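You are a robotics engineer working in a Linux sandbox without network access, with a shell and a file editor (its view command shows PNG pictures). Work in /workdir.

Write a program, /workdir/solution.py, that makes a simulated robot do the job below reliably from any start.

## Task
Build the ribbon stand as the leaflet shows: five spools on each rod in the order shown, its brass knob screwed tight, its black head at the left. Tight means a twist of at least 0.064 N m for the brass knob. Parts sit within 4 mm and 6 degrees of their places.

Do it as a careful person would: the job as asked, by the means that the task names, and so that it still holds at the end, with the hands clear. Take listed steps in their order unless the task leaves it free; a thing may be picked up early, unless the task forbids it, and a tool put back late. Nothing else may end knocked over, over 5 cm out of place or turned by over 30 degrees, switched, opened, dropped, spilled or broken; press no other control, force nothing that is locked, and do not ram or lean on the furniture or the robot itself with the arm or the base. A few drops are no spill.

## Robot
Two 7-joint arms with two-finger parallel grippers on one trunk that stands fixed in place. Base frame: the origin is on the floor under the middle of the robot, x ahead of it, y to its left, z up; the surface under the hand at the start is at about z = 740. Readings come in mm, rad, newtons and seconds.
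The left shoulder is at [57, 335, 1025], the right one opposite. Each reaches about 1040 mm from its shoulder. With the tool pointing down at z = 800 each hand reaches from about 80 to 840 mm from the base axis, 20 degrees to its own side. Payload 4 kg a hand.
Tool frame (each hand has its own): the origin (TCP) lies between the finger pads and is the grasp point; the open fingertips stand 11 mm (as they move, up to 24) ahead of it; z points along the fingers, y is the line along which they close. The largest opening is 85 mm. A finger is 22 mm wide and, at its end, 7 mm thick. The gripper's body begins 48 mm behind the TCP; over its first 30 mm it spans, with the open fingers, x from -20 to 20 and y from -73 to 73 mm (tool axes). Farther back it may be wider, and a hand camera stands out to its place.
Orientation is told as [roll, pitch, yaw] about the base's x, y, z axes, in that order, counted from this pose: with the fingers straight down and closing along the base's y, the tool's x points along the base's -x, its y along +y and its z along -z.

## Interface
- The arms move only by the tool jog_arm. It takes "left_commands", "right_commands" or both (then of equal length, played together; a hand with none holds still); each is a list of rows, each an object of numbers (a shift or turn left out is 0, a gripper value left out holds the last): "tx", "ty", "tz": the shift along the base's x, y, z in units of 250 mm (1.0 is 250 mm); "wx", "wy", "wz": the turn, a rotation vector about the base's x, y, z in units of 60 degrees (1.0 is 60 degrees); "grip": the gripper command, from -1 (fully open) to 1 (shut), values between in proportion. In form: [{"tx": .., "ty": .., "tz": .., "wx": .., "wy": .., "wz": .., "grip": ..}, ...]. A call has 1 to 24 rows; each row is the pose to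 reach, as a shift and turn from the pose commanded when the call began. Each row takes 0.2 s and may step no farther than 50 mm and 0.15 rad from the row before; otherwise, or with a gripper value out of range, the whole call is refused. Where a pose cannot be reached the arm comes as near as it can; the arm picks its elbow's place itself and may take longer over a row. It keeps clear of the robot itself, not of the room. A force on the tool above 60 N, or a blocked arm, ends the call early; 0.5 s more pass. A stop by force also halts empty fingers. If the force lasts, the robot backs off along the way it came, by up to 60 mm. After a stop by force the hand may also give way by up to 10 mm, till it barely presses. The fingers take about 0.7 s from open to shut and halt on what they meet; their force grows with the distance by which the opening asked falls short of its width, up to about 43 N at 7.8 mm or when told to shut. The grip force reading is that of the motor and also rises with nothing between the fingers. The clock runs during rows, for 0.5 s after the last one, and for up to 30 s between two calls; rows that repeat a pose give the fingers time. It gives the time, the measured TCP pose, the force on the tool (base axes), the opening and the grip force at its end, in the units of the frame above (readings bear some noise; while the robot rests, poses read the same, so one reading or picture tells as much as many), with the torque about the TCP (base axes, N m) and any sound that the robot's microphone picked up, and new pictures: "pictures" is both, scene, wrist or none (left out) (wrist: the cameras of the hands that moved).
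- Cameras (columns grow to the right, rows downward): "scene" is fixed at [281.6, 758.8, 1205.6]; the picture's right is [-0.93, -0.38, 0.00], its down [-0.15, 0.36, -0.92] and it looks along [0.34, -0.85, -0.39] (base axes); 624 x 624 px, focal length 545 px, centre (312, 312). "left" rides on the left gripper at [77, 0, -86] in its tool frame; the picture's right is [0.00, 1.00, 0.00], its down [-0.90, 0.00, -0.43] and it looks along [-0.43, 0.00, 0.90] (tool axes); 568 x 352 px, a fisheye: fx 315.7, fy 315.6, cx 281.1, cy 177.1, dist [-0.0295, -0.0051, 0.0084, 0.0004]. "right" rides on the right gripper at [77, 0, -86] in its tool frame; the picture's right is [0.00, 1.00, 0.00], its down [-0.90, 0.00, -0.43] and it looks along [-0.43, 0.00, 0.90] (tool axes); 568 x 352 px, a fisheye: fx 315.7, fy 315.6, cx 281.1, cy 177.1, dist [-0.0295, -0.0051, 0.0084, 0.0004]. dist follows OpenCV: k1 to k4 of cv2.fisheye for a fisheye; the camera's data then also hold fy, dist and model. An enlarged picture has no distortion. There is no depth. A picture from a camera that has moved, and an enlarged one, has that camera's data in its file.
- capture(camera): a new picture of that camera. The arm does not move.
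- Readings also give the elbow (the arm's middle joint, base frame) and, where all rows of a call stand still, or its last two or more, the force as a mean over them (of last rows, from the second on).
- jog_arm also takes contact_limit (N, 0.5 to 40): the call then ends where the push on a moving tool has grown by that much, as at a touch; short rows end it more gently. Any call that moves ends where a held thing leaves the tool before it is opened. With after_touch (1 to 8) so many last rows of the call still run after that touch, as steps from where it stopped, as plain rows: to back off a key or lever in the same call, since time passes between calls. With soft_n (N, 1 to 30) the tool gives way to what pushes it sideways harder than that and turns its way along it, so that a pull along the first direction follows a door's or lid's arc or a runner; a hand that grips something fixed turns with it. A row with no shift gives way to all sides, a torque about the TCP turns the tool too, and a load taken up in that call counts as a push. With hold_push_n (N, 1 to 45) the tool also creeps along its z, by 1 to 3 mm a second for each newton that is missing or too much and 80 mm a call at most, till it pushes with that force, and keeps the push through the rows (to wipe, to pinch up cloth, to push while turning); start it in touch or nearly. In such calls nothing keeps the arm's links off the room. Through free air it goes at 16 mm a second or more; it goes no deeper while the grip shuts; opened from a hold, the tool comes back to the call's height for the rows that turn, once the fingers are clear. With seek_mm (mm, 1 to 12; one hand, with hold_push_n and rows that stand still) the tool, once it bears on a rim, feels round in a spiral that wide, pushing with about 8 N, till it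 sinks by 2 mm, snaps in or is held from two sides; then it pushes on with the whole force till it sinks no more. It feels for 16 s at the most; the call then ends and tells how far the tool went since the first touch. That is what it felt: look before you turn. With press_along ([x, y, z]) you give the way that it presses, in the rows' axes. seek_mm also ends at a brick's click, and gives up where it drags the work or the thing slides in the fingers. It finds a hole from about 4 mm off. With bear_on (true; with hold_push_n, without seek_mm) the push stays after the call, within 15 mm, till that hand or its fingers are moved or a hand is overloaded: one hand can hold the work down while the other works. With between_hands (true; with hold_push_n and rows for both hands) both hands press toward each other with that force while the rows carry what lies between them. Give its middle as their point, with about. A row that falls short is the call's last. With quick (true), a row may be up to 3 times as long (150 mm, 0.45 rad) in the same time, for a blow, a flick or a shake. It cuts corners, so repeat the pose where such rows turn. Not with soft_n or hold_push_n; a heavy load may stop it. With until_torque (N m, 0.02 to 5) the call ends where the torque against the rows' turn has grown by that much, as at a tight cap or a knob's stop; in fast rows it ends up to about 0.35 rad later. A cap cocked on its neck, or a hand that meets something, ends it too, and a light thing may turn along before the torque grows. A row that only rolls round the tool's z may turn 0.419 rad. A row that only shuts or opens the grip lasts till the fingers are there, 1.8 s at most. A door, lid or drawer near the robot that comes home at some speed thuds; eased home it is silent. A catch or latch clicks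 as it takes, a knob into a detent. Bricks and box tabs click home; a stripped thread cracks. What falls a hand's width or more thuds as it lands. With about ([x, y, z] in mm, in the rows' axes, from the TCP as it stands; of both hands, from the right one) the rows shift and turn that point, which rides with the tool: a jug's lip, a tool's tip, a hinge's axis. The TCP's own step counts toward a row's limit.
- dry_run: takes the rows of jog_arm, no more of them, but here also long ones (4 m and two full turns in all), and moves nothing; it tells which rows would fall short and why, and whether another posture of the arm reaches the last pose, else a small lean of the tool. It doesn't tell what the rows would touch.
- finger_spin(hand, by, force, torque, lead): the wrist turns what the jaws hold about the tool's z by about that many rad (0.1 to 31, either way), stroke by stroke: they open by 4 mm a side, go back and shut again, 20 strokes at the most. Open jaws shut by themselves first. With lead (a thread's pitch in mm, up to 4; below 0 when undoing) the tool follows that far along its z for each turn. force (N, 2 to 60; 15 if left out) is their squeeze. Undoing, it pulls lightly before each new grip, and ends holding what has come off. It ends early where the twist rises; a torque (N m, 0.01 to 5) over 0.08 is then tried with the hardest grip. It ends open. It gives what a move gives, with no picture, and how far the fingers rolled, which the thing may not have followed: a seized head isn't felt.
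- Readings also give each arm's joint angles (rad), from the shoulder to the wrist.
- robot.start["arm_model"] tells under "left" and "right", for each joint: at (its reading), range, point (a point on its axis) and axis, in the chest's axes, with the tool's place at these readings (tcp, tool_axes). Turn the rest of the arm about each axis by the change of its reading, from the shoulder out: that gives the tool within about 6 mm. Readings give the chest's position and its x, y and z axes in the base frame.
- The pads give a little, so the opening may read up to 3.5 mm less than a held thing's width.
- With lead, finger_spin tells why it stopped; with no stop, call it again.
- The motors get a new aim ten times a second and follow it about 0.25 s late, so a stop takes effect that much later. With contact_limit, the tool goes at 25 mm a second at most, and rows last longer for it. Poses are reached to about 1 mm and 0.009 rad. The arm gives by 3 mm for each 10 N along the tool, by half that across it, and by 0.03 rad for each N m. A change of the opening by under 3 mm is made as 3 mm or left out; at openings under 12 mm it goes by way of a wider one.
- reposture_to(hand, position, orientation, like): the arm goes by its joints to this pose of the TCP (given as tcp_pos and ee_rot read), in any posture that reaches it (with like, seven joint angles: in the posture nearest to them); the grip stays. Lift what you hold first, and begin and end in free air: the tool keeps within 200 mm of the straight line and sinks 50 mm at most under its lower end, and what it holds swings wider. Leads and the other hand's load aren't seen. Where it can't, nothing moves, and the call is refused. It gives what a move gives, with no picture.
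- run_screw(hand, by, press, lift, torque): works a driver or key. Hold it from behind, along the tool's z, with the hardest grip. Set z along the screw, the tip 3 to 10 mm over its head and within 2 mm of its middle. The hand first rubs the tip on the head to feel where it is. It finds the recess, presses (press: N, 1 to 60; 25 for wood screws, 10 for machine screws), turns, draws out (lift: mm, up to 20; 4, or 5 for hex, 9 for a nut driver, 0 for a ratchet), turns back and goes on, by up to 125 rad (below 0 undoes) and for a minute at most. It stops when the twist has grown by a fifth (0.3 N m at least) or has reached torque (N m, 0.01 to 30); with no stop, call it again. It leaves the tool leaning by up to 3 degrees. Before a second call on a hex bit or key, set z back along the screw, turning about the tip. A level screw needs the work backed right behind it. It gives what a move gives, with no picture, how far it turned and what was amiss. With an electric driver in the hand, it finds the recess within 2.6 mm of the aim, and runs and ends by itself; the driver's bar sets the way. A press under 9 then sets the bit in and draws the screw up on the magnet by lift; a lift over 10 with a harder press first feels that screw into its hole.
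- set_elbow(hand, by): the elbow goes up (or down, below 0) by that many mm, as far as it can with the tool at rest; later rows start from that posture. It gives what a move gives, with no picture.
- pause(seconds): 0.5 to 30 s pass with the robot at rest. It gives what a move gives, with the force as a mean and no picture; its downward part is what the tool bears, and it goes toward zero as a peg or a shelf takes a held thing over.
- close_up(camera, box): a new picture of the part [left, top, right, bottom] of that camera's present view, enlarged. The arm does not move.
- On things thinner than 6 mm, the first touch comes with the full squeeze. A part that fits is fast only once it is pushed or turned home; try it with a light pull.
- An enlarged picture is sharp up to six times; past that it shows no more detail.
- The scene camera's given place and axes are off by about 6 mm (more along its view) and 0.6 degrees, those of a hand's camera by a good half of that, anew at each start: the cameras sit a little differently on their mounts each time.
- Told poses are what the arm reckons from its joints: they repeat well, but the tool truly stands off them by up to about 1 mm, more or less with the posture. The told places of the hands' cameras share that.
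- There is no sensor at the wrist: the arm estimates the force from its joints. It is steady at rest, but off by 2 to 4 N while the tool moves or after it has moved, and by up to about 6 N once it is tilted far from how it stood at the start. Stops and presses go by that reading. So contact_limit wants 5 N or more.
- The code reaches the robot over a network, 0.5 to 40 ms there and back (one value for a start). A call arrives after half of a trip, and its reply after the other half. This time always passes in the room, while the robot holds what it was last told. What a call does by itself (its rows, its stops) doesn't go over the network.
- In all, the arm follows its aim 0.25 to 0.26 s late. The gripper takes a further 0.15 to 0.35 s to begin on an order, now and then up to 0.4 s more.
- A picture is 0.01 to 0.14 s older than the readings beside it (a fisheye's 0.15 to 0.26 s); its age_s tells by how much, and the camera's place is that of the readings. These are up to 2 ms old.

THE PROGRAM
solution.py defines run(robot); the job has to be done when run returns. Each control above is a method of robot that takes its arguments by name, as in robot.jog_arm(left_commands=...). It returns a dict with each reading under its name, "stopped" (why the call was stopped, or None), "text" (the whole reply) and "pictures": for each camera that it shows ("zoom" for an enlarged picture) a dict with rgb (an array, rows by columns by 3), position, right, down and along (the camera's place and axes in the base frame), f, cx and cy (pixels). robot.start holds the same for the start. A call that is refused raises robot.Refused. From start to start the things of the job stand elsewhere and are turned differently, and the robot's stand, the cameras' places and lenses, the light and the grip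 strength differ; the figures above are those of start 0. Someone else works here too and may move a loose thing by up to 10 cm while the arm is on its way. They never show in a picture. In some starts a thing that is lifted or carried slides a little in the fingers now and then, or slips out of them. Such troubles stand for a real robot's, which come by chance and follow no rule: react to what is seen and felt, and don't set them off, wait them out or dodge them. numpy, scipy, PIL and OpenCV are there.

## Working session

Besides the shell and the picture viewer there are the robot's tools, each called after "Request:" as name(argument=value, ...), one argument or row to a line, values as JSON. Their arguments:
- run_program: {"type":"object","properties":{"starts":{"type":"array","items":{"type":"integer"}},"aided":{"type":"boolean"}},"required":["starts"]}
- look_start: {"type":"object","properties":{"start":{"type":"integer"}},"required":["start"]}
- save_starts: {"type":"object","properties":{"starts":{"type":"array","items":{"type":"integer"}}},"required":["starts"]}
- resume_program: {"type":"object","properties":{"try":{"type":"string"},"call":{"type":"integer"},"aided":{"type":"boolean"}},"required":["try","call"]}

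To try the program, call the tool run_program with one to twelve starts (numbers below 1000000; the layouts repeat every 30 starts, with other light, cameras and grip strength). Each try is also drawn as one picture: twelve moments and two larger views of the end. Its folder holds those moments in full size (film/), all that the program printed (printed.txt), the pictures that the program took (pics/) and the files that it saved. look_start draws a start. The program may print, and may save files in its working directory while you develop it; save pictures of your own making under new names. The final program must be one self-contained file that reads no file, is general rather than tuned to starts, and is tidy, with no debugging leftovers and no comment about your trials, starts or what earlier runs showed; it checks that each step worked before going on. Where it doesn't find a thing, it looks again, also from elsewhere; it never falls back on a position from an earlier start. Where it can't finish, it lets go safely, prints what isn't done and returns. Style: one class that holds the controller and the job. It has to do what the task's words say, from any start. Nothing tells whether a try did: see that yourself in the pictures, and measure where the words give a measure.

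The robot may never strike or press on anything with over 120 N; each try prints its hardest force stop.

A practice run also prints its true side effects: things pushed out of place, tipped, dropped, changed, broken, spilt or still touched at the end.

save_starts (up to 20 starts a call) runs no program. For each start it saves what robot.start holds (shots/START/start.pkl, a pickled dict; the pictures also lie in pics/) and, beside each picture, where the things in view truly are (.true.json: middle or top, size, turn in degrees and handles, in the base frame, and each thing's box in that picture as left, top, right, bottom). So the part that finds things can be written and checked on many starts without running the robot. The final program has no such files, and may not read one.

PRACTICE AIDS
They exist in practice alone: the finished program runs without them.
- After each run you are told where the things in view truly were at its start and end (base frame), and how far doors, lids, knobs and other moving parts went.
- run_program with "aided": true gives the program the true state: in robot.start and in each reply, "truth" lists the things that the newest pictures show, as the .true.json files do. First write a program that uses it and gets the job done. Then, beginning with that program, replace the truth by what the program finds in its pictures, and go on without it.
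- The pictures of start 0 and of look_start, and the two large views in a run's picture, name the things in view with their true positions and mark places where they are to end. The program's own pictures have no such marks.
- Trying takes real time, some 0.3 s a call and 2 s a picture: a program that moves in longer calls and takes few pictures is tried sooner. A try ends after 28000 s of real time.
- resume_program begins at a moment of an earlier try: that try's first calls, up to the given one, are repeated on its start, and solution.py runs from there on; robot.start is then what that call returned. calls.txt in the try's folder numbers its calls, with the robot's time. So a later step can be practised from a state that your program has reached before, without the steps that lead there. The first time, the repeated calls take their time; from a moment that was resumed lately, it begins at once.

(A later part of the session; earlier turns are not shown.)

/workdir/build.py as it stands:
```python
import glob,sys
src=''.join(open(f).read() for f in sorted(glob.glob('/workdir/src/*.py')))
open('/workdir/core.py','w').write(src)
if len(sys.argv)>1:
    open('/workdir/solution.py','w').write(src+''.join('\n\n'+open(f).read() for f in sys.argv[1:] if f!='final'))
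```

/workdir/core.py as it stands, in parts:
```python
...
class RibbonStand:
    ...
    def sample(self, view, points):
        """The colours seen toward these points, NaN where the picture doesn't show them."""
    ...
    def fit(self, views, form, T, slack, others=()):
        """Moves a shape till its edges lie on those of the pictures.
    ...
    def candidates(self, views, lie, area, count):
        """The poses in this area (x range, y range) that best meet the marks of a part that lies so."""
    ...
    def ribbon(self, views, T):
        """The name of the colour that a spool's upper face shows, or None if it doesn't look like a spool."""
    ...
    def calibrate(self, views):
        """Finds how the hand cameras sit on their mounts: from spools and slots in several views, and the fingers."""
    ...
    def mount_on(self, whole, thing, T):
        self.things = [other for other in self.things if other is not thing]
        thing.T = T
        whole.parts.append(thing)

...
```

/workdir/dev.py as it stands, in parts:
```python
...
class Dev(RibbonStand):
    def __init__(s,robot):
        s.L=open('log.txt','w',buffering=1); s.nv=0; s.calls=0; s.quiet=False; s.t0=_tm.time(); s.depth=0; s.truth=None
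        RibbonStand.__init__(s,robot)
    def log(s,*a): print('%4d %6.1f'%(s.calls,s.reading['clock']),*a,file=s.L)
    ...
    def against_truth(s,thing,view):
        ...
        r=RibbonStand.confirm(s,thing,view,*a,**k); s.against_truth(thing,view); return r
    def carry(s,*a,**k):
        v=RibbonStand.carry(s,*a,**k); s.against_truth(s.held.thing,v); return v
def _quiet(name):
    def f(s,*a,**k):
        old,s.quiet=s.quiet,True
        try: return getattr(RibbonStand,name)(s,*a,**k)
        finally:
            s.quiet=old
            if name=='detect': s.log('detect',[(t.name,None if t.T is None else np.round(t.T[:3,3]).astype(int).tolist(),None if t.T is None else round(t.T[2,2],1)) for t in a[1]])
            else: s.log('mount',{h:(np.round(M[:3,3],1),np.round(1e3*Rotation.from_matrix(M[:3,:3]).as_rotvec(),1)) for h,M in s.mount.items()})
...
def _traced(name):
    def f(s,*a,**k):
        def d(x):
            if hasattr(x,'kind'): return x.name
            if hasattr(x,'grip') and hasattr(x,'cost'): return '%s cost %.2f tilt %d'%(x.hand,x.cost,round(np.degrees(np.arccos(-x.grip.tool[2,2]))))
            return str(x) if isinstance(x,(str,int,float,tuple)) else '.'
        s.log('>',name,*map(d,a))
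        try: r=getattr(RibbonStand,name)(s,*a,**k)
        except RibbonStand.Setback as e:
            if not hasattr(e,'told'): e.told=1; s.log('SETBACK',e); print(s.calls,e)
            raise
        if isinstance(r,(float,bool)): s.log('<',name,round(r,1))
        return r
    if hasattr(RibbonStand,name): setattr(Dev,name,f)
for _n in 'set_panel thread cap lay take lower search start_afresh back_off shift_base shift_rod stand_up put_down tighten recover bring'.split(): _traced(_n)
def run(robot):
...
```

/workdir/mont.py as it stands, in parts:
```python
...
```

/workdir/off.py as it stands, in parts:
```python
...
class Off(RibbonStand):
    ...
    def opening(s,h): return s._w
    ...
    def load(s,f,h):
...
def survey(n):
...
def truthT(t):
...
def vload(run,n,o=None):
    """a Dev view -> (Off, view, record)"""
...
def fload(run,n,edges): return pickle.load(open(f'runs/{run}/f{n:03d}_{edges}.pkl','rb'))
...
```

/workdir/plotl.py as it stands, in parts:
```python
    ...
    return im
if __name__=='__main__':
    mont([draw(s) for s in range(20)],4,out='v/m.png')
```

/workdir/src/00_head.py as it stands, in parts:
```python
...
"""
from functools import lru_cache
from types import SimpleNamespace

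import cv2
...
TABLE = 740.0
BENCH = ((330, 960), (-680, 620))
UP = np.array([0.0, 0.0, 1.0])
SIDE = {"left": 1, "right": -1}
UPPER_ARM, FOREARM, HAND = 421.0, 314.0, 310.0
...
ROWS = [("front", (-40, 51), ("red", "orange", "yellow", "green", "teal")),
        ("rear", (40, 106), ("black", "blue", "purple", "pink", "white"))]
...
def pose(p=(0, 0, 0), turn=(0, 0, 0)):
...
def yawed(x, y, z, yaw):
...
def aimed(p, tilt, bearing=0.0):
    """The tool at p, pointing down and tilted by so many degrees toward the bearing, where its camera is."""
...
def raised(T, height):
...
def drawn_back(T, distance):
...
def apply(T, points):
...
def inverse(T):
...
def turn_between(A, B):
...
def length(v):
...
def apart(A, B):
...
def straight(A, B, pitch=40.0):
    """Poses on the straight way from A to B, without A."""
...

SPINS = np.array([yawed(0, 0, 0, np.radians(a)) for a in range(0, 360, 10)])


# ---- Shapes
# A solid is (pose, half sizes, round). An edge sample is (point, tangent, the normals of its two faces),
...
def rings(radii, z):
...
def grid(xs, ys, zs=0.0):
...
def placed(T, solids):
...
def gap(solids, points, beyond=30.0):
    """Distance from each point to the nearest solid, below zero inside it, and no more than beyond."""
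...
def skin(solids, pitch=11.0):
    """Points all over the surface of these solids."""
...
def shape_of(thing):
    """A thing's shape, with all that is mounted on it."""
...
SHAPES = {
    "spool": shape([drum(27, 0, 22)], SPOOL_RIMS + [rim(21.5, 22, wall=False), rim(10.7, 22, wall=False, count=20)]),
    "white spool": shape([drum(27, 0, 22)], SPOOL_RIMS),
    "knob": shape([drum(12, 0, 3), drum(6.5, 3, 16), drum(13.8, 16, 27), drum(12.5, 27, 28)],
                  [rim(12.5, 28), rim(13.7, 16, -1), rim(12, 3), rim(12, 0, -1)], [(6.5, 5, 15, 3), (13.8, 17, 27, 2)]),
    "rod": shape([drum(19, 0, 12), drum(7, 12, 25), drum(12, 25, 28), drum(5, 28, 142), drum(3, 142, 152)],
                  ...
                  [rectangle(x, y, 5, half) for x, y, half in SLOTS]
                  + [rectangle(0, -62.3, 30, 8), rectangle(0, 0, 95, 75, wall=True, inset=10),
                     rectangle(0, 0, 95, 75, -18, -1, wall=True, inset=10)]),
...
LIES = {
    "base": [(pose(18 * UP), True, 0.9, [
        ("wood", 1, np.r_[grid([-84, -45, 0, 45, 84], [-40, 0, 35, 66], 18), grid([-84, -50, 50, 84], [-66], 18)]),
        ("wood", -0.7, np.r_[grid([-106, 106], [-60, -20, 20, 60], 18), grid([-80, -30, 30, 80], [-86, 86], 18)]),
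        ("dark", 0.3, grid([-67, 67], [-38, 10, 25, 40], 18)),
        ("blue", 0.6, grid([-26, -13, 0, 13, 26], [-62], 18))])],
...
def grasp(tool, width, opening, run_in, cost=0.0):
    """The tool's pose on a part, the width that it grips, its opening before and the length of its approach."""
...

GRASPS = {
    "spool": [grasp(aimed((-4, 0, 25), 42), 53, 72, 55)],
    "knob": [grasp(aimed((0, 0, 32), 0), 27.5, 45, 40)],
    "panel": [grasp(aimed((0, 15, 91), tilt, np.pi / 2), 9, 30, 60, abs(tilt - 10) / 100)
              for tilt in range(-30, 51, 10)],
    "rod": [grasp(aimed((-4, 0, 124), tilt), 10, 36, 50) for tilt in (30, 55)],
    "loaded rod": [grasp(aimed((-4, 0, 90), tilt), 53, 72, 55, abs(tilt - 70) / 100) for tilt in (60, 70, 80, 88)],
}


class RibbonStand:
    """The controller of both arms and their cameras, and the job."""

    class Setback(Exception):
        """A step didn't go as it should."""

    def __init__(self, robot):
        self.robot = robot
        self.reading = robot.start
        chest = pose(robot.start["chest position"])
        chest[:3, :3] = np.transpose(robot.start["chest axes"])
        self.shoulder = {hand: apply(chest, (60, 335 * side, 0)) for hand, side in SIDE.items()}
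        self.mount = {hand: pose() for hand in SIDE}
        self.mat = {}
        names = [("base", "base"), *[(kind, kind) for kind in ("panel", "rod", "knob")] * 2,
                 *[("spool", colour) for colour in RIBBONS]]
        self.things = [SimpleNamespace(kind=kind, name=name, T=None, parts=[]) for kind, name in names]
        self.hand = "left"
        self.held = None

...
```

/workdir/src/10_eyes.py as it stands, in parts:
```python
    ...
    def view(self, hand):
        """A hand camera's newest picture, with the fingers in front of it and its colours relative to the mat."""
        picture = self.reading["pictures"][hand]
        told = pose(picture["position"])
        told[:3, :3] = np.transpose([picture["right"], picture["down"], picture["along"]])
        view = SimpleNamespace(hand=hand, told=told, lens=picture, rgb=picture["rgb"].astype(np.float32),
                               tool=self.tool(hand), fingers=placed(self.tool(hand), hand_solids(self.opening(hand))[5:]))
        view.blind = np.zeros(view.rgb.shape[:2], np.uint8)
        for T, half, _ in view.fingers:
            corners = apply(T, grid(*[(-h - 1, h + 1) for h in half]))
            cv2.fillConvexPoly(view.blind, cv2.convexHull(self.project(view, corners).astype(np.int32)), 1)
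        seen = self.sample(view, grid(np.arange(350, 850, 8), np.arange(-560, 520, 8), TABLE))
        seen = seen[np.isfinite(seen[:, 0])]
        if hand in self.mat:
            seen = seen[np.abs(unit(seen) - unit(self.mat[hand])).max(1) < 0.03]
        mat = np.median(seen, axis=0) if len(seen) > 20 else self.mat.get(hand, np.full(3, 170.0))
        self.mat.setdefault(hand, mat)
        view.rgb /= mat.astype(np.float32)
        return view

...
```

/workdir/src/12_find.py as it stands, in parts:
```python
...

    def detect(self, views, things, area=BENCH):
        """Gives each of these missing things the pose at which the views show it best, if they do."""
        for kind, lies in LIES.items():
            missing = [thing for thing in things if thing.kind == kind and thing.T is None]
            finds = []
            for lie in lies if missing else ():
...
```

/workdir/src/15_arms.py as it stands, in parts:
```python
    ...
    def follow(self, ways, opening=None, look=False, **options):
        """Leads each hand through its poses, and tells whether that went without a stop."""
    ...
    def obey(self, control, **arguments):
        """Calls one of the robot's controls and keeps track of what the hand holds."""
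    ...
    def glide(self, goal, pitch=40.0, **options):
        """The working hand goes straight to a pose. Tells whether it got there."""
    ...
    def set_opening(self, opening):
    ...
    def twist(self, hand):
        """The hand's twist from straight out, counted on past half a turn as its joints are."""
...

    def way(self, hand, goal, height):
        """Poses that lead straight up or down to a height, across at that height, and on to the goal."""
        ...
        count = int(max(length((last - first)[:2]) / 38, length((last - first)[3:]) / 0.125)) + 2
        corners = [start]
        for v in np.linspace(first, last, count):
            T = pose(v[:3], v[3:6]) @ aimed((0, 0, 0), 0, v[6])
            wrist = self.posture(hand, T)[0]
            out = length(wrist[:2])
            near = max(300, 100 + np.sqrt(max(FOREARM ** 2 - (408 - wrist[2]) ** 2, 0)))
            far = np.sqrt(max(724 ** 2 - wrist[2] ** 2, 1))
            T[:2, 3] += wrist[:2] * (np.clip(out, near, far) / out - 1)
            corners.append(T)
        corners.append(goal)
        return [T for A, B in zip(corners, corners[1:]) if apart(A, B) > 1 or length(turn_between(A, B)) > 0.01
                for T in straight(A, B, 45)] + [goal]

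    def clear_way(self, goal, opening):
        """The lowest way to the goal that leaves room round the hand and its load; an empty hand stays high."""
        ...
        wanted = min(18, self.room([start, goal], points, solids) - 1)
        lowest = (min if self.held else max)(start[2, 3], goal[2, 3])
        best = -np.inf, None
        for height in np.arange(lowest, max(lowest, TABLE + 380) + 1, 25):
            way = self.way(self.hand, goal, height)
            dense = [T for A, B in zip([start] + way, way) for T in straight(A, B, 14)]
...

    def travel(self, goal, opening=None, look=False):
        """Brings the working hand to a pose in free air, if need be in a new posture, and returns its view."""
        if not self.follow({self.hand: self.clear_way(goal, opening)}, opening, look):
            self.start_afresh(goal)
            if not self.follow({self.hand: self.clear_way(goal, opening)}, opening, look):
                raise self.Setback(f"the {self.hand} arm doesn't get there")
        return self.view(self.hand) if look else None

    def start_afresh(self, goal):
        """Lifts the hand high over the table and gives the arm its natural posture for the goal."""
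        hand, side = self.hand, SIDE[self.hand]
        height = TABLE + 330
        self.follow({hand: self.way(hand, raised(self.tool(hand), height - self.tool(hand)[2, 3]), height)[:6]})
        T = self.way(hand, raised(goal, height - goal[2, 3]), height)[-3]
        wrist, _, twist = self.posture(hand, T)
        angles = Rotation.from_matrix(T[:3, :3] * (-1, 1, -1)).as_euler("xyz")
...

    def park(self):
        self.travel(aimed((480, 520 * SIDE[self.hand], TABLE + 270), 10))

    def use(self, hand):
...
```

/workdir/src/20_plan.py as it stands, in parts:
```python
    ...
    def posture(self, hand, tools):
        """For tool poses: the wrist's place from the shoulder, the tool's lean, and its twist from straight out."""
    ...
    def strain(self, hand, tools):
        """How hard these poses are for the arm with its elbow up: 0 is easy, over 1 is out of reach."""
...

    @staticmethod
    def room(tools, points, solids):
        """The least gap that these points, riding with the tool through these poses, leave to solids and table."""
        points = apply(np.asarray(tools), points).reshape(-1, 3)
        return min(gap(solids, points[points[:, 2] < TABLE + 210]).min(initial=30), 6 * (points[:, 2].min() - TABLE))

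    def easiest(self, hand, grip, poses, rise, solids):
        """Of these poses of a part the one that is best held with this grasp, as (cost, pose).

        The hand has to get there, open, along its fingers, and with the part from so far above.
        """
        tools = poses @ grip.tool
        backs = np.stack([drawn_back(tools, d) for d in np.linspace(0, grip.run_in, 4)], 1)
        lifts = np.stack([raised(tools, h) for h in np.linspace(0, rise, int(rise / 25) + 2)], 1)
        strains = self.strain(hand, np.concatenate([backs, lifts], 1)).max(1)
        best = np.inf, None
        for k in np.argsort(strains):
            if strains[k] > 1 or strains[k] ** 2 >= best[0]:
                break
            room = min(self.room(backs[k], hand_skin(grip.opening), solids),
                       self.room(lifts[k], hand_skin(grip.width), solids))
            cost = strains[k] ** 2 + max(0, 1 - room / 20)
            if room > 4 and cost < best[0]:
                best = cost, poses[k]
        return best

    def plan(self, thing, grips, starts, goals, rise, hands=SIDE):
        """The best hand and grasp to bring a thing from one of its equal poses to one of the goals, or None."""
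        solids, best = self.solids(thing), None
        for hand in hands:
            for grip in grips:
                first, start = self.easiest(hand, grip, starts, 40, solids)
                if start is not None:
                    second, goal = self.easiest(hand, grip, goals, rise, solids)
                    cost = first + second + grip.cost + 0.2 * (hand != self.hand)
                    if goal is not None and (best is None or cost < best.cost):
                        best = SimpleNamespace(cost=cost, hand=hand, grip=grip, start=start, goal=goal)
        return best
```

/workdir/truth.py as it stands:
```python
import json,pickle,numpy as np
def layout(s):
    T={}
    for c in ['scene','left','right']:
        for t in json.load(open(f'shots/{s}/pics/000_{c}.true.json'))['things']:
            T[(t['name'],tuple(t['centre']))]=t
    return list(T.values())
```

View /workdir/v/a.png

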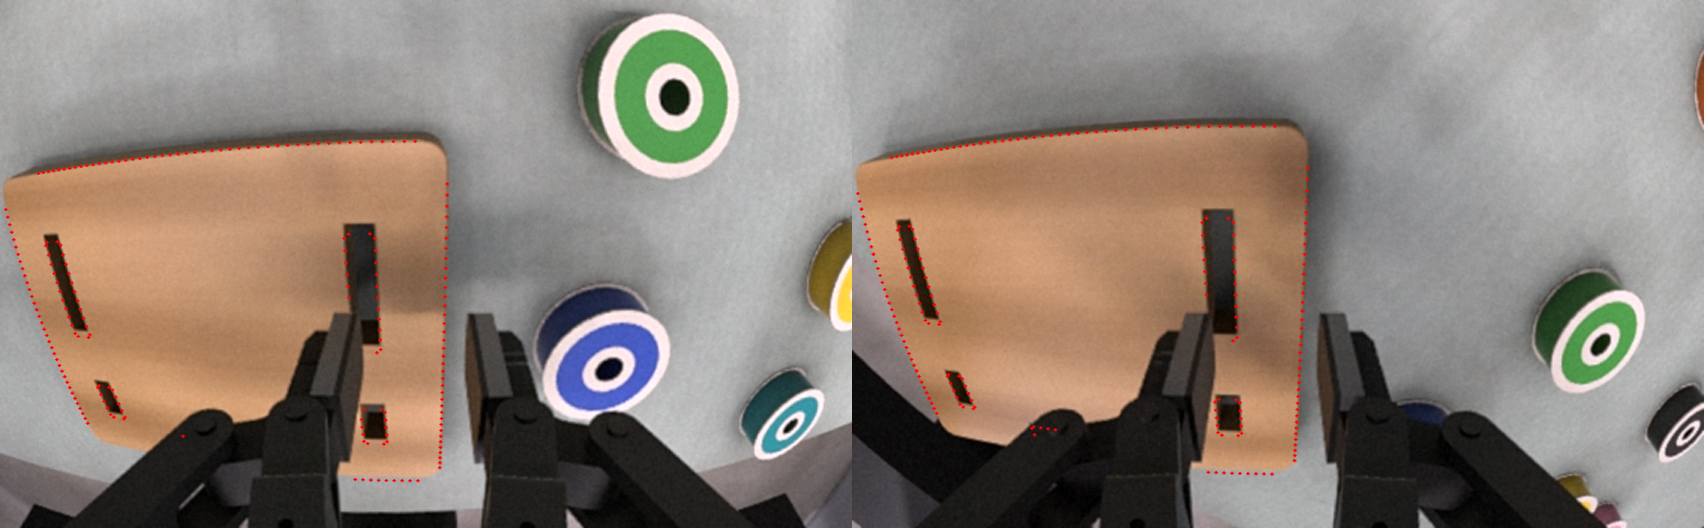

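```bash
cd /workdir && sed -i 's/rectangle(0, 0, 95, 75, wall=True, inset=10),/rectangle(0, 0, 95, 75, inset=10),/' src/00_head.py && cat > t.py <<'E'
from off import *
import glob
for r in ['019_start7','019_start14','018_start0','018_start7','018_start10','018_start12']:
  for f in sorted(glob.glob(f'runs/{r}/f*_454.pkl')):
    n=int(f.split('/f')[1][:3]); o,v,d=vload(r,n); F=fload(r,n,454)
    T,sh=o.fit([v],SHAPES['base'],F['T0'],F['slack'],F['others']); t=[t for t in d['truth'] if 'base' in t['name']][0]
    print(r,n,round(F['share'],2),apply(F['T'],(0,0,-9))-t['centre'],round(sh,2),apply(T,(0,0,-9))-t['centre'])
o,V=survey(13); o.calibrate(V)
t=[t for t in layout(13) if 'white' in t['name']][0]; T=truthT(t)[1]; print(t['centre'],o.ribbon(V,T),o.fit(V,SHAPES['white spool'],T,(6,6,0,0,0,0))[1])
print([np.round(c[:2,3]).tolist() for c in o.candidates(V,LIES['spool'][0],BENCH,16)])
for v in V: print(np.nanmedian(o.sample(v,apply(T,rings([14,18],22))),axis=0),np.nanmedian(o.sample(v,apply(T,rings([8.4,24],22))),axis=0),np.nanmedian(o.sample(v,apply(T,rings([0,2.5],22))),axis=0))
E
python3 t.py 2>&1 | grep -v -i warn
```

```text
  for v in V: print(np.nanmedian(o.sample(v,apply(T,rings([14,18],22))),axis=0),np.nanmedian(o.sample(v,apply(T,rings([8.4,24],22))),axis=0),np.nanmedian(o.sample(v,apply(T,rings([0,2.5],22))),axis=0))
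019_start7 13 0.83 [-4.22  0.32 -0.68] 0.94 [-0.78  0.09 -0.62]
019_start7 14 0.83 [-2.3  -2.57 -0.38] 0.98 [-0.19 -0.69 -0.34]
019_start14 13 0.98 [ 0.13  0.37 -1.15] 0.98 [ 0.13  0.37 -1.15]
019_start14 14 0.98 [ 0.32  0.76 -0.72] 0.98 [ 0.32  0.76 -0.72]
018_start0 9 1.0 [-1.24 -0.6  -0.07] 1.0 [-1.24 -0.6  -0.07]
018_start7 9 0.98 [-1.03 -0.5  -0.18] 0.98 [-1.03 -0.5  -0.18]
018_start10 9 0.98 [ 0.62 -0.48  0.29] 0.98 [ 0.62 -0.48  0.29]
018_start12 9 0.94 [-0.64  0.69 -0.64] 0.94 [-0.64  0.69 -0.64]
[764.0, -462.0, 751.0] white 0.3700787401574803
[[618.0, -362.0], [476.0, -500.0], [478.0, -398.0], [582.0, -468.0], [524.0, -250.0], [616.0, -238.0], [764.0, -460.0], [714.0, -252.0], [778.0, -346.0], [710.0, 354.0], [476.0, -468.0], [600.0, -336.0], [482.0, -368.0], [536.0, -66.0], [868.0, -118.0], [588.0, -358.0]]
[nan nan nan] [nan nan nan] [nan nan nan]
[nan nan nan] [nan nan nan] [nan nan nan]
[nan nan nan] [nan nan nan] [nan nan nan]
[nan nan nan] [nan nan nan] [nan nan nan]
[nan nan nan] [nan nan nan] [nan nan nan]
[1.43 1.26 1.29] [1.41 1.27 1.29] [0.54 0.48 0.46]
[nan nan nan] [nan nan nan] [nan nan nan]
[nan nan nan] [nan nan nan] [nan nan nan]
```

```bash
cd /workdir && cp -r src src_v1
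python3 - <<'E'
p='/workdir/src/00_head.py'; s=open(p).read()
a=s.index('GRASPS = {'); b=s.index('class RibbonStand')
s=s[:a]+'''GRASPS = {
    "spool": [grasp(aimed((-4, 0, 25), 42), 53, 72, 55)],
    "knob": [grasp(aimed((0, 0, 32), 0), 27.5, 45, 40)],
    "panel": [grasp(aimed((0, 15, 91), tilt, np.pi / 2), 9, 30, 60, abs(tilt - 10) / 100)
              for tilt in range(-30, 51, 10)],
    "rod": [grasp(aimed((0, 0, 164), 0), 6, 30, 30), grasp(aimed((-8, 0, 166), 30), 6, 30, 30)],
    "loaded rod": [grasp(aimed((-4, 0, 90), tilt), 53, 72, 55, abs(tilt - 70) / 100) for tilt in (60, 70, 80, 88)],
    "base": [grasp(aimed((x, 25 - s * tilt / 4, 12 + tilt / 10), tilt, s * np.pi / 2), 23, 30, 45)
             for x in (-85.3, 85.3) for s in (-1, 1) for tilt in (0, 20)],
}

# The poses, in a part's own frame, in which it looks the same.
SPINS = np.array([yawed(0, 0, 0, np.radians(a)) for a in range(0, 360, 10)])
TURNS = {"spool": np.r_[SPINS, pose(22 * UP, (np.pi, 0, 0)) @ SPINS], "knob": SPINS, "rod": SPINS,
         "panel": SPINS[:1], "base": SPINS[:1]}

# Tool poses from which a hand camera has a good view of the origin.
LOOKOUTS = np.r_[SPINS @ aimed((-20, 0, 230), 10), SPINS @ aimed((-130, 0, 230), 40)]


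'''+s[b:]
s=s.replace('''SPINS = np.array([yawed(0, 0, 0, np.radians(a)) for a in range(0, 360, 10)])


# ---- Shapes''','''# ---- Shapes''')
s=s.replace('''        self.things = [SimpleNamespace(kind=kind, name=name, T=None, parts=[]) for kind, name in names]
''','''        self.things = [SimpleNamespace(kind=kind, name=name, T=None, guesses=[], parts=[]) for kind, name in names]
        self.base, self.rod = self.things[0], None
''')
open(p,'w').write(s)

p='/workdir/src/10_eyes.py'; s=open(p).read()
s=s.replace('''        for T, half, _ in view.fingers:
''','''        load = self.held.thing if self.held and hand == self.hand else None
        for T, half, _ in view.fingers + (placed(load.T, shape_of(load).solids) if load else []):
''')
open(p,'w').write(s)

p='/workdir/src/15_arms.py'; s=open(p).read()
s=s.replace('''        lowest = (min if self.held else max)(start[2, 3], goal[2, 3])
''','''        lowest = (min if self.held else max)(start[2, 3], goal[2, 3])
        if not self.held and length((goal - start)[:2, 3]) > 80:
            lowest = max(lowest, TABLE + 200)
''')
a=s.index('    def travel('); b=s.index('    def start_afresh')
s=s[:a]+'''    def travel(self, goal, opening=None, look=False):
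        """Brings the working hand to a pose in free air, if need be in a new posture, and returns its view."""
        for attempt in range(3):
            if attempt == 2:
                self.start_afresh(goal)
            elif attempt == 1 or abs(self.reading[self.hand + "_joint angles"][2]) > 1.1:
                self.obey(self.robot.set_elbow, hand=self.hand, by=200)
            if self.follow({self.hand: self.clear_way(goal, opening)}, opening, look):
                return self.view(self.hand) if look else None
            if self.reading["stopped"]:
                raise self.Setback(f"the {self.hand} hand met something on its way")
        raise self.Setback(f"the {self.hand} arm doesn't get there")

'''+s[b:]
s=s.replace('''        self.follow({hand: self.way(hand, raised(self.tool(hand), height - self.tool(hand)[2, 3]), height)[:6]})
        T = self.way(hand, raised(goal, height - goal[2, 3]), height)[-3]
''','''        self.glide(raised(self.tool(hand), height - self.tool(hand)[2, 3]))
        T = self.within_reach(hand, raised(goal, height - goal[2, 3]))
''')
s=s.replace('''        corners = [start]
        for v in np.linspace(first, last, count):
            T = pose(v[:3], v[3:6]) @ aimed((0, 0, 0), 0, v[6])
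            wrist = self.posture(hand, T)[0]
            out = length(wrist[:2])
            near = max(300, 100 + np.sqrt(max(FOREARM ** 2 - (408 - wrist[2]) ** 2, 0)))
            far = np.sqrt(max(724 ** 2 - wrist[2] ** 2, 1))
            T[:2, 3] += wrist[:2] * (np.clip(out, near, far) / out - 1)
            corners.append(T)
        corners.append(goal)
''','''        corners = [start, *[self.within_reach(hand, pose(v[:3], v[3:6]) @ aimed((0, 0, 0), 0, v[6]))
                            for v in np.linspace(first, last, count)], goal]
''')
s=s.replace('''    def way(self, hand, goal, height):''','''    def within_reach(self, hand, T):
        """This pose, shifted level so that the arm is neither stretched out nor has its elbow over the shoulder."""
        wrist = self.posture(hand, T)[0]
        near = max(300, 100 + np.sqrt(max(FOREARM ** 2 - (408 - wrist[2]) ** 2, 0)))
        far = np.sqrt(max(724 ** 2 - wrist[2] ** 2, 1))
        return pose(wrist * (1, 1, 0) * (np.clip(length(wrist[:2]), near, far) / length(wrist[:2]) - 1)) @ T

    def way(self, hand, goal, height):''')
s=s.replace('''        self.travel(aimed((480, 520 * SIDE[self.hand], TABLE + 270), 10))
''','''        goal = aimed((480, 520 * SIDE[self.hand], TABLE + 270), 10)
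        if apart(self.tool(self.hand), goal) > 10:
            self.travel(goal)
''')
open(p,'w').write(s)

p='/workdir/src/20_plan.py'; s=open(p).read()
a=s.index('    def plan(')
s=s[:a]+'''    @staticmethod
    def grips(thing):
        """The grasps that suit a thing as it is now. The base is taken through a free slot or by a panel."""
        if thing.kind == "base":
            panels = [part.T for part in thing.parts if part.kind == "panel"]
            return ([grip for grip in GRASPS["base"] if all(apart(grip.tool, T) > 60 for T in panels)]
                    + [SimpleNamespace(**{**vars(grip), "tool": T @ grip.tool}) for T in panels for grip in GRASPS["panel"]])
        return GRASPS["loaded rod" if any(part.kind == "knob" for part in thing.parts) else thing.kind]

    def plan(self, things, goal, rise, grips=None):
        """The best hand and grasp to bring one of these things to a pose from so far above, or None."""
        best = None
        for thing in things:
            solids, turns = self.solids(thing), TURNS[thing.kind]
            for hand, grip in product(SIDE, grips or self.grips(thing)):
                second, end = self.easiest(hand, grip, goal @ turns, rise, solids)
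                if end is not None:
                    first, start = self.easiest(hand, grip, thing.T @ turns, min(rise, 40), solids)
                    cost = first + second + grip.cost + 0.2 * (hand != self.hand)
                    if start is not None and (best is None or cost < best.cost):
                        best = SimpleNamespace(cost=cost, thing=thing, hand=hand, grip=grip, start=start, goal=end)
        return best

    def free_places(self, thing):
        """Poses in which a thing could stand clear of all others, the nearest first. The base has to slide there."""
        sliding, start = thing.kind == "base", thing.T
        solids, outline = self.solids(thing), skin(shape_of(thing).solids)
        if sliding:
            places = [pose((x, y, 0)) @ start @ yawed(0, 0, 0, yaw)
                      for x, y, yaw in grid(np.arange(-150, 91, 30), np.arange(-120, 121, 40), np.arange(-4, 5) * 0.35)]
        else:
            places = [pose(p) for p in grid(np.arange(430, 740, 40), np.arange(-400, 401, 40), TABLE)]
        wanted = min(8, gap(solids, apply(start, outline)).min() - 1) if sliding else 28
        for T in sorted(places, key=lambda T: apart(start, T) + 100 * sliding * length(turn_between(start, T))):
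            passed = straight(start, T, 15) if sliding else [T]
            if 430 <= T[0, 3] < 740 and gap(solids, apply(np.array(passed), outline)).min() > wanted:
                yield T
'''
open(p,'w').write(s)
p='/workdir/src/00_head.py'; s=open(p).read()
s=s.replace("from functools import lru_cache\n","from functools import lru_cache\nfrom itertools import product\n")
open(p,'w').write(s)
E
cat > src/30_job.py <<'E'

    # ---- Knowing where things are

    def survey(self, aside):
        """Both hands look the table over from several places, so far from its middle. Returns their views."""
        views, working = [], self.hand
        for x, tilt, share in ((560, 10, 0.5), (650, 25, 0), (500, 10, 0)):
            ways = {}
            for hand, side in SIDE.items():
                goal = aimed((x, aside * side, TABLE + 300), tilt, share * self.twist(hand))
                ways[hand] = self.way(hand, goal, max(goal[2, 3], self.tool(hand)[2, 3]))
            if self.follow(ways, None if self.held else 85, look=True):
                views += [self.view(hand) for hand in SIDE]
        self.follow({hand: self.way(hand, PARKED[hand], TABLE + 300) for hand in SIDE if hand != working})
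        return views

    def look_round(self):
        views = [self.view(hand) for hand in SIDE] + self.survey(220)
        self.calibrate(views)
        self.detect(views)
        for thing in self.things:
            if thing.T is None:
                self.search(thing)
        self.things += [SimpleNamespace(kind="groove", name="groove", T=thing.T, parts=[])
                        for thing in self.things if thing.kind == "panel" and thing.T is not None]

    def look_at(self, point):
        """Views of a spot on the table from three sides."""
        tools, views = pose((*point[:2], TABLE)) @ LOOKOUTS, []
        if not self.held:
            self.use(min(SIDE, key=lambda hand: self.strain(hand, tools).min() + 0.2 * (hand != self.hand)))
        strains = self.strain(self.hand, tools)
        while len(views) < 3 and strains.min() < 1:
            tool = tools[strains.argmin()]
            views.append(self.travel(tool, None if self.held else 85, look=True))
            strains[length(apply(tools, CAMERA)[:, 0] - apply(tool, CAMERA)) < 100] = 1
        return views

    def search(self, thing):
        """Looks for a missing thing round where it was last seen, and then all over the table."""
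        if thing.guesses:
            self.detect(self.look_at(thing.guesses[0][:3, 3]))
        for aside in (220, 400):
            if thing.T is None:
                self.park()
                self.detect(self.survey(aside))

    def need(self, *things):
        """Those of these things whose places are known, after a search for the missing ones."""
        for thing in things:
            if thing.T is None:
                self.search(thing)
        found = [thing for thing in things if thing.T is not None]
        if not found:
            raise self.Setback(f"the {things[0].name} is nowhere to be seen")
        return found

    def loose(self, name):
        return self.need(*[thing for thing in self.things if thing.name == name])

    def lose(self, thing):
        thing.guesses, thing.T = [thing.T], None

    def confirm(self, thing, view):
        """Corrects a thing's pose from a near view; it counts as missing if it isn't where it was."""
        has_yaw = thing.kind in ("base", "panel")
        T, share = self.fit([view], shape_of(thing), thing.T, (7, 7, 0.7, 0, 0, 0.05 * has_yaw), self.solids(thing))
        found_again = any(apart(guess, thing.T) < 4 for guess in thing.guesses)
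        if not share or share < (0.4 if found_again else 0.6):
            self.lose(thing)
            raise self.Setback(f"the {thing.name} isn't where it was")
        thing.T = T

    # ---- Taking and placing

    def grip(self, thing, grip):
        """Looks at a thing from close by and puts the open fingers round it."""
        self.confirm(thing, self.travel(drawn_back(thing.T @ grip.tool, grip.run_in), grip.opening, look=True))
        tool = thing.T @ grip.tool
        entry = drawn_back(tool, grip.run_in - 10)
        if not self.follow({self.hand: straight(self.tool(self.hand), entry) + straight(entry, tool, 10)},
                           contact_limit=10):
            self.back_off(grip)
            self.lose(thing)
            raise self.Setback(f"the fingers met something on their way to the {thing.name}")

    def take(self, plan):
        """Grips a thing as planned and, unless it is the base, lifts it."""
        thing, grip = plan.thing, plan.grip
        self.use(plan.hand)
        thing.T = plan.start
        self.grip(thing, grip)
        self.set_opening(0)
        if abs(self.opening(self.hand) - grip.width) > 3.5:
            self.back_off(grip)
            self.lose(thing)
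            raise self.Setback(f"the fingers missed the {thing.name}")
        off = inverse(self.tool(self.hand)) @ thing.T @ grip.tool
        T = pose(off[:3, 3] * (1, 0, 1), turn_between(pose(), off) * (0, 1, 0)) @ inverse(grip.tool)
        self.held = SimpleNamespace(thing=thing, grip=grip, T=T, origin=thing.T, misses=0)
        if thing is not self.base:
            self.glide(raised(self.tool(self.hand), 40), 15)

    def back_off(self, grip):
        """Opens the fingers, draws them back and returns the view from there."""
        self.held = None
        self.set_opening(grip.opening)
        if not self.glide(drawn_back(self.tool(self.hand), grip.run_in), 20, look=True):
            self.glide(self.tool(self.hand), look=True)
        return self.view(self.hand)

    def carry(self, T):
        """Brings the held thing to a pose and returns the view from there."""
        return self.travel(T @ inverse(self.held.T), look=True)

    def refit(self, view):
        """Finds how the held thing sits in the fingers. Returns how far it has slid, or None if that isn't seen.

        A panel is seen edge on, which shows its shift along the edge and no more.
        """
        thing = self.held.thing
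        if thing.kind == "panel":
            frame, slack, starts = thing.T, (0.5, 4, 0, 0, 0, 0), [pose((0, y, 0)) for y in (0, -6, 6, -12, 12)]
        else:
            frame, slack = view.tool, (4, 0.5, 4, 0, 0.06, 0)
            starts = [pose((x, 0, z), (0, turn, 0)) for x, z, turn in grid([0, -7, 7], [0, -7, 7], [0, -0.12, 0.12])]
        inner = inverse(frame) @ thing.T
        form = shape_of(SimpleNamespace(name="hand", kind="hand", parts=[SimpleNamespace(**{**vars(thing), "T": inner})]))
        fits = [self.fit([view], form, frame @ start, slack) for start in starts]
        T, share = max(fits, key=lambda fit: (fit[1] or 0) - 0.004 * apart(fit[0], frame))
        if not share or share < 0.5:
            return None
        thing.T = T @ inner
        self.held.T = inverse(view.tool) @ thing.T
        return apart(T, frame)

    def lower(self, T, height, force=8):
        """Lowers the held thing to a pose, feeling its way from so far above. Returns how far short it stopped."""
        tool = T @ inverse(self.held.T)
        above = raised(tool, height)
        self.glide(raised(tool, max(height, self.held.thing.T[2, 3] - T[2, 3])), 25)
        self.glide(above, 10)
        self.follow({self.hand: straight(above, tool, 5)}, contact_limit=force)
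        return self.held.thing.T[2, 3] - T[2, 3]

    def insert(self, T):
        """Lowers the held panel into its slots, feeling round for them if it lands on their rims."""
        if self.lower(T, 19) > 8:
            self.follow({self.hand: [self.tool(self.hand)] * 2}, hold_push_n=8, seek_mm=5, press_along=[0, 0, -1])
        return self.held.thing.T[2, 3] - T[2, 3]

    def withdraw(self, height, reason):
        """Lifts the held thing off again after a miss."""
        self.held.misses += 1
        self.glide(raised(self.tool(self.hand), height - self.held.thing.T[2, 3]), 15)
        raise self.Setback(reason)

    def set_down(self, T):
        """Puts the held thing down and lets go of it."""
        thing, grip = self.held.thing, self.held.grip
        if thing is self.base:
            self.glide(T @ inverse(self.held.T), 10)
        else:
            self.refit(self.carry(raised(T, 30)))
            if thing.kind == "panel":
                self.insert(T)
            else:
                self.lower(raised(T, -1), 15, 6)
        thing.T = T
        view = self.back_off(grip)
        thing.T = T
        self.confirm(thing, view)

    def make_way(self, things, whole, outlook):
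        """Moves one of these things, or else what it is to go on, to where outlook() gives a good plan."""
        for thing in [thing for thing in things if thing.kind != "panel"] + [whole]:
            options, start = [], thing.T
            for T in self.free_places(thing):
                thing.T = T
                later = outlook()
                thing.T = start
                move = later and self.plan([thing], T, 1 if thing is self.base else 30)
                if move:
                    options.append((later.cost + 0.5 * move.cost + 0.02 * len(options), move))
                if len(options) == 12:
                    break
            if options:
                move = min(options, key=lambda option: option[0])[1]
                self.take(move)
                return self.set_down(move.goal)
        raise self.Setback(f"there is no way to bring the {things[0].name} to the {whole.name}")

    def fetch(self, things, whole, seat, rise):
        """Takes one of these things so that it can go to its seat on the whole. Returns the seat as it is turned."""
        self.need(whole)
        if self.held:
            thing = self.held.thing
            goal = self.easiest(self.hand, self.held.grip, whole.T @ seat @ TURNS[thing.kind], rise, self.solids(thing))[1]
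            if goal is not None and self.held.misses < (6 if thing.kind == "panel" else 2):
                return inverse(whole.T) @ goal
            self.set_down(self.held.origin)
        things = self.need(*things)

        def outlook():
            return self.plan(things, whole.T @ seat, rise)

        if not outlook():
            self.make_way(things, whole, outlook)
        plan = outlook()
        if not plan:
            raise self.Setback(f"the {things[0].name} is still out of reach")
        self.take(plan)
        return inverse(whole.T) @ plan.goal

    def hover(self, whole, seat, rise, aside=0):
        """Holds the part over its seat, or so far short of it, and finds both in the picture."""
        view = self.carry(raised(whole.T @ seat, rise) @ pose((-aside, 0, 0)))
        slid = self.refit(view)
        self.confirm(whole, view)
        if slid is None and self.held.thing.kind != "panel":
            self.held.misses += 1
            raise self.Setback(f"the {self.held.thing.name} doesn't sit in the fingers as it should")
        return slid

    def let_go(self, whole, seat):
        """Lets go of the held part and sees whether it sits on its seat."""
        thing = self.held.thing
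        view = self.back_off(self.held.grip)
        self.things.remove(thing)
        thing.T = seat
        whole.parts.append(thing)
        self.confirm(whole, view)
        self.part_offset(whole, thing, view)

    def part_offset(self, whole, part, view):
        """How far a mounted part is seen to be off its seat, in its own axes, or None if it isn't seen there."""
        rest = SimpleNamespace(**{**vars(whole), "parts": [other for other in whole.parts if other is not part]})
        others = self.solids(whole) + placed(whole.T, shape_of(rest).solids)
        slack = (0.5, 0.5, 6, 0, 0, 0) if whole.kind == "rod" else (3, 3, 3, 0, 0, 0)
        T, share = self.fit([view], shape_of(part), whole.T @ part.T, slack, others)
        return (inverse(whole.T @ part.T) @ T)[:3, 3] if share and share > 0.5 else None

    # ---- The steps

    def named(self, name):
        return [thing for thing in self.things if thing.name == name]

    def square_up(self, x):
        """Stands the held panel on the base, beside its slots, and lets it settle between loosened fingers."""
        beside = self.base.T @ pose((0.7 * x, 0, 16))
        self.lower(raised(beside, -10), 26)
        self.set_opening(14)
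        self.set_opening(0)
        self.held.T = inverse(self.tool(self.hand)) @ beside
        self.glide(raised(self.tool(self.hand), 19), 10)

    def set_panel(self, x):
        base = self.base
        seat = self.fetch(self.named("panel"), base, pose((x, 0, 0)), 35)
        slid = self.hover(base, seat, 35)
        if slid is None or slid > 2 or self.held.misses % 2:
            self.square_up(x)
            self.hover(base, seat, 35)
        if self.insert(base.T @ seat) > 3:
            self.withdraw(base.T[2, 3] + 35, "the panel's tabs don't go into their slots")
        self.let_go(base, seat)

    def choose_rod(self, notch, colours):
        """Picks the rod that is easier to load and to take up afterwards, and moves it if it has to be."""
        rods, base = self.need(*self.named("rod")), self.need(self.base)[0]

        def outlook(rod):
            plans = [self.plan([rod], base.T @ pose((-85.5, *notch), (0, np.pi / 2, 0)), 55, GRASPS["loaded rod"])]
            for kind, height, rise in (("spool", 30, 134), ("knob", 149, 15)):
                poses = rod.T @ pose(height * UP) @ SPINS
                plans.append(SimpleNamespace(cost=min(self.easiest(hand, GRASPS[kind][0], poses, rise, self.solids())[0]
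                                                      for hand in SIDE)))
            cost = sum(plan.cost if plan else np.inf for plan in plans)
            return SimpleNamespace(cost=cost) if cost < np.inf else None

        self.rod = min(rods, key=lambda rod: getattr(outlook(rod), "cost", np.inf))
        if not outlook(self.rod):
            self.make_way([self.rod], base, lambda: outlook(self.rod))

    def thread(self, colour):
        rod, height = self.rod, 28 + 22 * len(self.rod.parts)
        rise = 162 - height
        seat = self.fetch(self.named(colour), rod, pose((height + 2) * UP), rise)
        self.hover(rod, seat, rise, 75)
        if self.lower(rod.T @ seat, rise - 6) > 6:
            self.withdraw(rod.T[2, 3] + 166, f"the {colour} spool doesn't go down the rod")
        self.let_go(rod, pose(height * UP))

    def start_knob(self):
        rod = self.rod
        seat = self.fetch(self.named("knob"), rod, pose(146 * UP), 18)
        self.hover(rod, seat, 18, 40)
        if self.lower(rod.T @ seat, 10, 5) > 5:
            self.withdraw(rod.T[2, 3] + 166, "the knob doesn't go onto the rod's tip")
        self.wind(4)
        self.let_go(rod, pose(148.5 * UP))

    def wind(self, press):
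        """Turns the gripped knob as far as the wrist goes, pressing the rod so many mm against the table."""
        start, turn = self.tool(self.hand), self.twist(self.hand) + 2.6
        self.follow({self.hand: [raised(start, -press - angle / (2 * np.pi)) @ yawed(0, 0, 0, angle)
                                 for angle in np.linspace(0, turn, int(turn / 0.24) + 2)]})
        push = self.reading[self.hand + "_ft_force"][2]
        self.glide(raised(self.tool(self.hand), press))
        return push

    def strokes(self, presses):
        """Turns the knob in once for each of these presses, and then sees how high it sits."""
        rod, knob = self.rod, self.rod.parts[-1]
        self.need(rod)
        grip = GRASPS["knob"][0]
        cost, T, hand = min(((*self.easiest(hand, grip, rod.T @ knob.T @ SPINS, 1, self.solids(rod)), hand)
                             for hand in SIDE), key=lambda option: option[0] + 0.5 * (option[2] != self.hand))
        self.use(hand)
        self.grip(rod, SimpleNamespace(**{**vars(grip), "tool": inverse(rod.T) @ T @ grip.tool}))
        for press in presses:
            start, turn = self.tool(hand), 2.6 - self.twist(hand)
            self.follow({hand: [start @ yawed(0, 0, 0, -a) for a in np.linspace(0, turn, int(turn / 0.26) + 2)]})
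            self.set_opening(0)
            self.wind(press)
            self.set_opening(38)
        view = self.back_off(grip)
        self.confirm(rod, view)
        self.part_offset(rod, knob, view)

    def cap(self):
        if self.rod.parts[-1].kind != "knob":
            self.start_knob()
        self.strokes([5] * 4)
        self.rod.parts[-1].T = pose(145.2 * UP)
        self.strokes([5] * 3)
        self.rod.parts[-1].T = pose(143 * UP)
        self.strokes([8] * 2)

    def lay(self, notch):
        base = self.base
        seat = self.fetch([self.rod], base, pose((-85.5, *notch), (0, np.pi / 2, 0)), 55)
        self.hover(base, seat, 55)
        if self.lower(raised(base.T @ seat, -1), 45) > 5:
            self.withdraw((base.T @ seat)[2, 3] + 55, "the rod doesn't go into its notches")
        self.let_go(base, seat)

    def attempt(self, step, *arguments):
        for _ in range(8):
            try:
                return step(*arguments)
            except self.Setback as setback:
                reason = setback
        raise reason

    def build(self):
        self.look_round()
        for x in (-67, 67):
            self.attempt(self.set_panel, x)
        for _, notch, colours in ROWS:
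            self.attempt(self.choose_rod, notch, colours)
            for colour in colours:
                self.attempt(self.thread, colour)
            self.attempt(self.cap)
            self.attempt(self.lay, notch)
        self.park()


def run(robot):
    RibbonStand(robot).build()
E
python3 - <<'E'
p='/workdir/src/00_head.py'; s=open(p).read()
s=s.replace('''

class RibbonStand:''','''CAMERA = np.array([[77.0, 0, -86]])
PARKED = {hand: aimed((480, 520 * side, TABLE + 270), 10) for hand, side in SIDE.items()}


class RibbonStand:''').replace("40)]\nCAMERA","40)]\nCAMERA")
s=s.replace("SimpleNamespace(kind=kind, name=name, T=None, guesses=[], parts=[]) for kind, name in names]","SimpleNamespace(kind=kind, name=name, T=None, guesses=[], parts=[]) for kind, name in names]")
open(p,'w').write(s)
p='/workdir/src/15_arms.py'; s=open(p).read()
s=s.replace('''        goal = aimed((480, 520 * SIDE[self.hand], TABLE + 270), 10)
        if apart(self.tool(self.hand), goal) > 10:
            self.travel(goal)
''','''        if apart(self.tool(self.hand), PARKED[self.hand]) > 10:
            self.travel(PARKED[self.hand])
''')
open(p,'w').write(s)
p='/workdir/src/30_job.py'; s=open(p).read()
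s=s.replace("        self.things.remove(thing)\n","        self.things = [other for other in self.things if other is not thing]\n")
s=s.replace('''    def loose(self, name):
        return self.need(*[thing for thing in self.things if thing.name == name])

''','')
open(p,'w').write(s)
p='/workdir/src/12_find.py'; s=open(p).read()
a=s.index('    def detect(')
s=s[:a]+'''    def detect(self, views):
        """Gives each missing thing the pose at which these views show it best, if they do."""
        for kind, lies in LIES.items():
            missing = [thing for thing in self.things if thing.kind == kind and thing.T is None]
            finds = []
            for lie in lies if missing and views else ():
                for T in self.candidates(views, lie, BENCH, 6 + 10 * (kind in ("spool", "knob"))):
                    name = self.ribbon(views, T) if kind == "spool" else kind
                    for thing in [thing for thing in missing if thing.name == name][:1]:
                        fitted, share = self.fit(views, shape_of(thing), T, (6, 6, 0, 0, 0, 0.1 * lie[1]))
                        if share and share > (0.3 if kind == "spool" else 0.45):
                            finds.append((share, name, fitted))
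            for _, name, T in sorted(finds, key=lambda find: -find[0]):
                thing = next((thing for thing in missing if thing.name == name and thing.T is None), None)
                taken = [t for t in self.things if t.T is not None and t.kind != "groove"]
                if thing and all(gap(placed(t.T, shape_of(t).solids), apply(T, 10 * UP)[None])[0] > 5 for t in taken):
                    thing.T = T
'''
open(p,'w').write(s)

p='/workdir/dev.py'; s=open(p).read()
s=s.replace("for t in a[1]])","for t in s.things if not any(t is k for k in known)])").replace("        old,s.quiet=s.quiet,True\n","        old,s.quiet=s.quiet,True; known=[t for t in s.things if t.T is not None]\n").replace("round(t.T[2,2],1))","round(float(t.T[2,2]),1))")
s=s.replace('''    def carry(s,*a,**k):
        v=RibbonStand.carry(s,*a,**k); s.against_truth(s.held.thing,v); return v
''','''    def refit(s,view):
        old,s.quiet=s.quiet,True; T0=s.held.T; shares=[]
        fit=s.fit
        def spy(*a,**k):
            r=fit(*a,**k); shares.append(r[1] or 0); return r
        s.fit=spy
        try: r=RibbonStand.refit(s,view)
        finally: s.quiet=old; del s.fit
        d=s.held.T@inverse(T0)
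        s.log('  refit v%d'%view.n,r if r is None else round(r,1),'share0 %.2f max %.2f'%(shares[0],max(shares)),np.round(d[:3,3],1),np.round(1e3*turn_between(pose(),d)).astype(int)); s.against_truth(s.held.thing,view); return r
    def part_offset(s,whole,part,view):
        r=RibbonStand.part_offset(s,whole,part,view); s.log('  offset',part.name,r if r is None else np.round(r,1))
        s.against_truth(SimpleNamespace(kind=part.kind,name=part.name,T=whole.T@part.T),view); return r
''')
s=s.replace("'set_panel thread cap lay take lower search start_afresh back_off shift_base shift_rod stand_up put_down tighten recover bring'","'set_panel thread cap lay take lower search start_afresh make_way set_down square_up insert choose_rod start_knob strokes wind look_at survey'")
s=s.replace("return '%s cost %.2f tilt %d'%(x.hand,","return '%s %s cost %.2f tilt %d'%(x.thing.name,x.hand,")
s=s.replace("            if hasattr(x,'kind'): return x.name\n","            if hasattr(x,'kind'): return x.name\n            if isinstance(x,list): return ','.join(map(d,x))\n")
s=s.replace("s.log('SETBACK',e); print(s.calls,e)","s.log('SETBACK',e); s.said+=1; s.said<6 and print(s.calls,e)").replace("s.truth=None\n        Rib","s.truth=None; s.said=0\n        Rib")
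open(p,'w').write(s)
E
cat > t9.py <<'E'
from off import *
def Thing(kind,T,name=None): return SimpleNamespace(kind=kind,T=T,name=name or kind,parts=[],guesses=[])
class Sim(Off):
    """plans only: take/set_down teleport"""
    def take(s,plan): s.hand=plan.hand; s.last=plan
    def set_down(s,T):
        t=s.last.thing; s.out.append('[%s %s %d %d]'%(t.name,s.hand[0],apart(t.T,T),np.degrees(length(turn_between(t.T,T))) if t.kind=='base' else 0)); t.T=T
    def put(s,things,whole,seat,rise,final=None):
        r=s.fetch(things,whole,seat,rise); t=s.last.thing; s.things=[x for x in s.things if x is not t]; t.T=r if final is None else final; whole.parts.append(t)
        s.out.append(s.hand[0]+('%.1f'%s.last.cost if t.kind in('panel','rod') or s.last.cost>2.2 else ''))
def world(n):
    o=Sim(); o.things=[]; o.out=[]; seen=[]
    for t in layout(n):
        k,T=truthT(t)
        if any(k==a and apart(T,U)<5 for a,U in seen): continue
        seen.append((k,T)); o.things.append(Thing(k,T,t['name'].split()[0] if k=='spool' else None))
        if k=='panel': o.things.append(Thing('groove',T))
    o.base=o.named('base')[0]
    return o
def job(o):
    for x in(-67,67): o.put(o.named('panel'),o.base,pose((x,0,0)),35)
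    for _,notch,cols in ROWS:
        o.out.append('|'); o.choose_rod(notch,cols); rod=o.rod
        for k,c in enumerate(cols):
            h=28+22*k
            if o.named(c): o.put(o.named(c),rod,pose((h+2)*UP),162-h,pose(h*UP))
            else: o.out.append('?'); rod.parts.append(Thing('spool',pose(h*UP),c))
        kn=o.named('knob')[0]; K=kn.T
        o.put([kn],rod,pose(146*UP),18,pose(143*UP))
        if not o.named('knob'): o.things.append(Thing('knob',K))
        o.put([rod],o.base,pose((-85.5,*notch),(0,np.pi/2,0)),55)
if __name__=='__main__':
  import sys
  for n in map(int,sys.argv[1:] or range(20)):
    o=world(n); t0=time.time()
    try: job(o)
    except o.Setback as e: o.out.append('FAIL '+str(e))
    print('%2d'%n,' '.join(o.out),' t%.0f'%(time.time()-t0))
E
python3 t9.py
```

```text
 0 l0.9 l1.0 | r r r r r l r0.8 | r r l r r l r0.7  t3
 1 [base r 72 60] l1.4 l0.8 | r r r r r l r1.1 | r r l r r l l1.4  t5
 2 l0.9 l0.9 | r r r r r l r0.6 | r r l r r l r0.6  t3
 3 r2.5 [base l 0 60] l1.0 | r r r r r l r0.8 | r r l r r l r0.7  t5
 4 l1.7 l0.5 | r r l r l l r1.1 | r r l l r l r0.7  t3
 5 l1.8 r2.3 | r r r r r l r0.8 | r r l r r l l0.4  t3
 6 l1.7 l0.4 | r r l l l l r1.3 | r r l l r [rod r 84 0] l l1.2  t23
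 7 l1.0 l0.5 | r r r r l l l0.9 | r r l r r l l0.6  t3
 8 r2.3 l1.9 | r r l r r l l0.9 | l l l r r l r0.7  t4
 9 r1.1 r0.6 | r r l r r [knob l 492 0] r l1.1 | l l l l r l l0.6  t7
10 r1.4 r0.7 | r r r r r l l0.7 | r r r r r l l0.6  t4
11 l1.4 r1.2 | r r r r r l r0.6 | r r l r r l l0.5  t3
12 l0.8 l0.1 | r r r r r l l1.2 | l l l r r l l1.1  t3
13 l1.1 l0.2 | r r r r r l l0.9 | r r l r r l l0.8  t4
14 r2.5 [base l 144 0] l1.0 | l r l r r l l0.7 | l l l r r l l0.5  t4
15 r1.2 r1.0 | r r l r r l l1.0 | r r l r r l l0.5  t4
16 [base l 0 80] r1.9 [base r 50 80] l0.9 | r r l l l l l0.6 | r r r r r l r0.9  t6
17 r1.5 l1.3 | r r r r r l l0.7 | r r l r r l l0.3  t4
18 r1.4 r0.9 | r r r r r l r0.9 | r r l r r l l0.4  t3
19 [base l 30 20] l1.3 l0.5 | r r r r r l l0.8 | r r l r r l l0.8  t3
```

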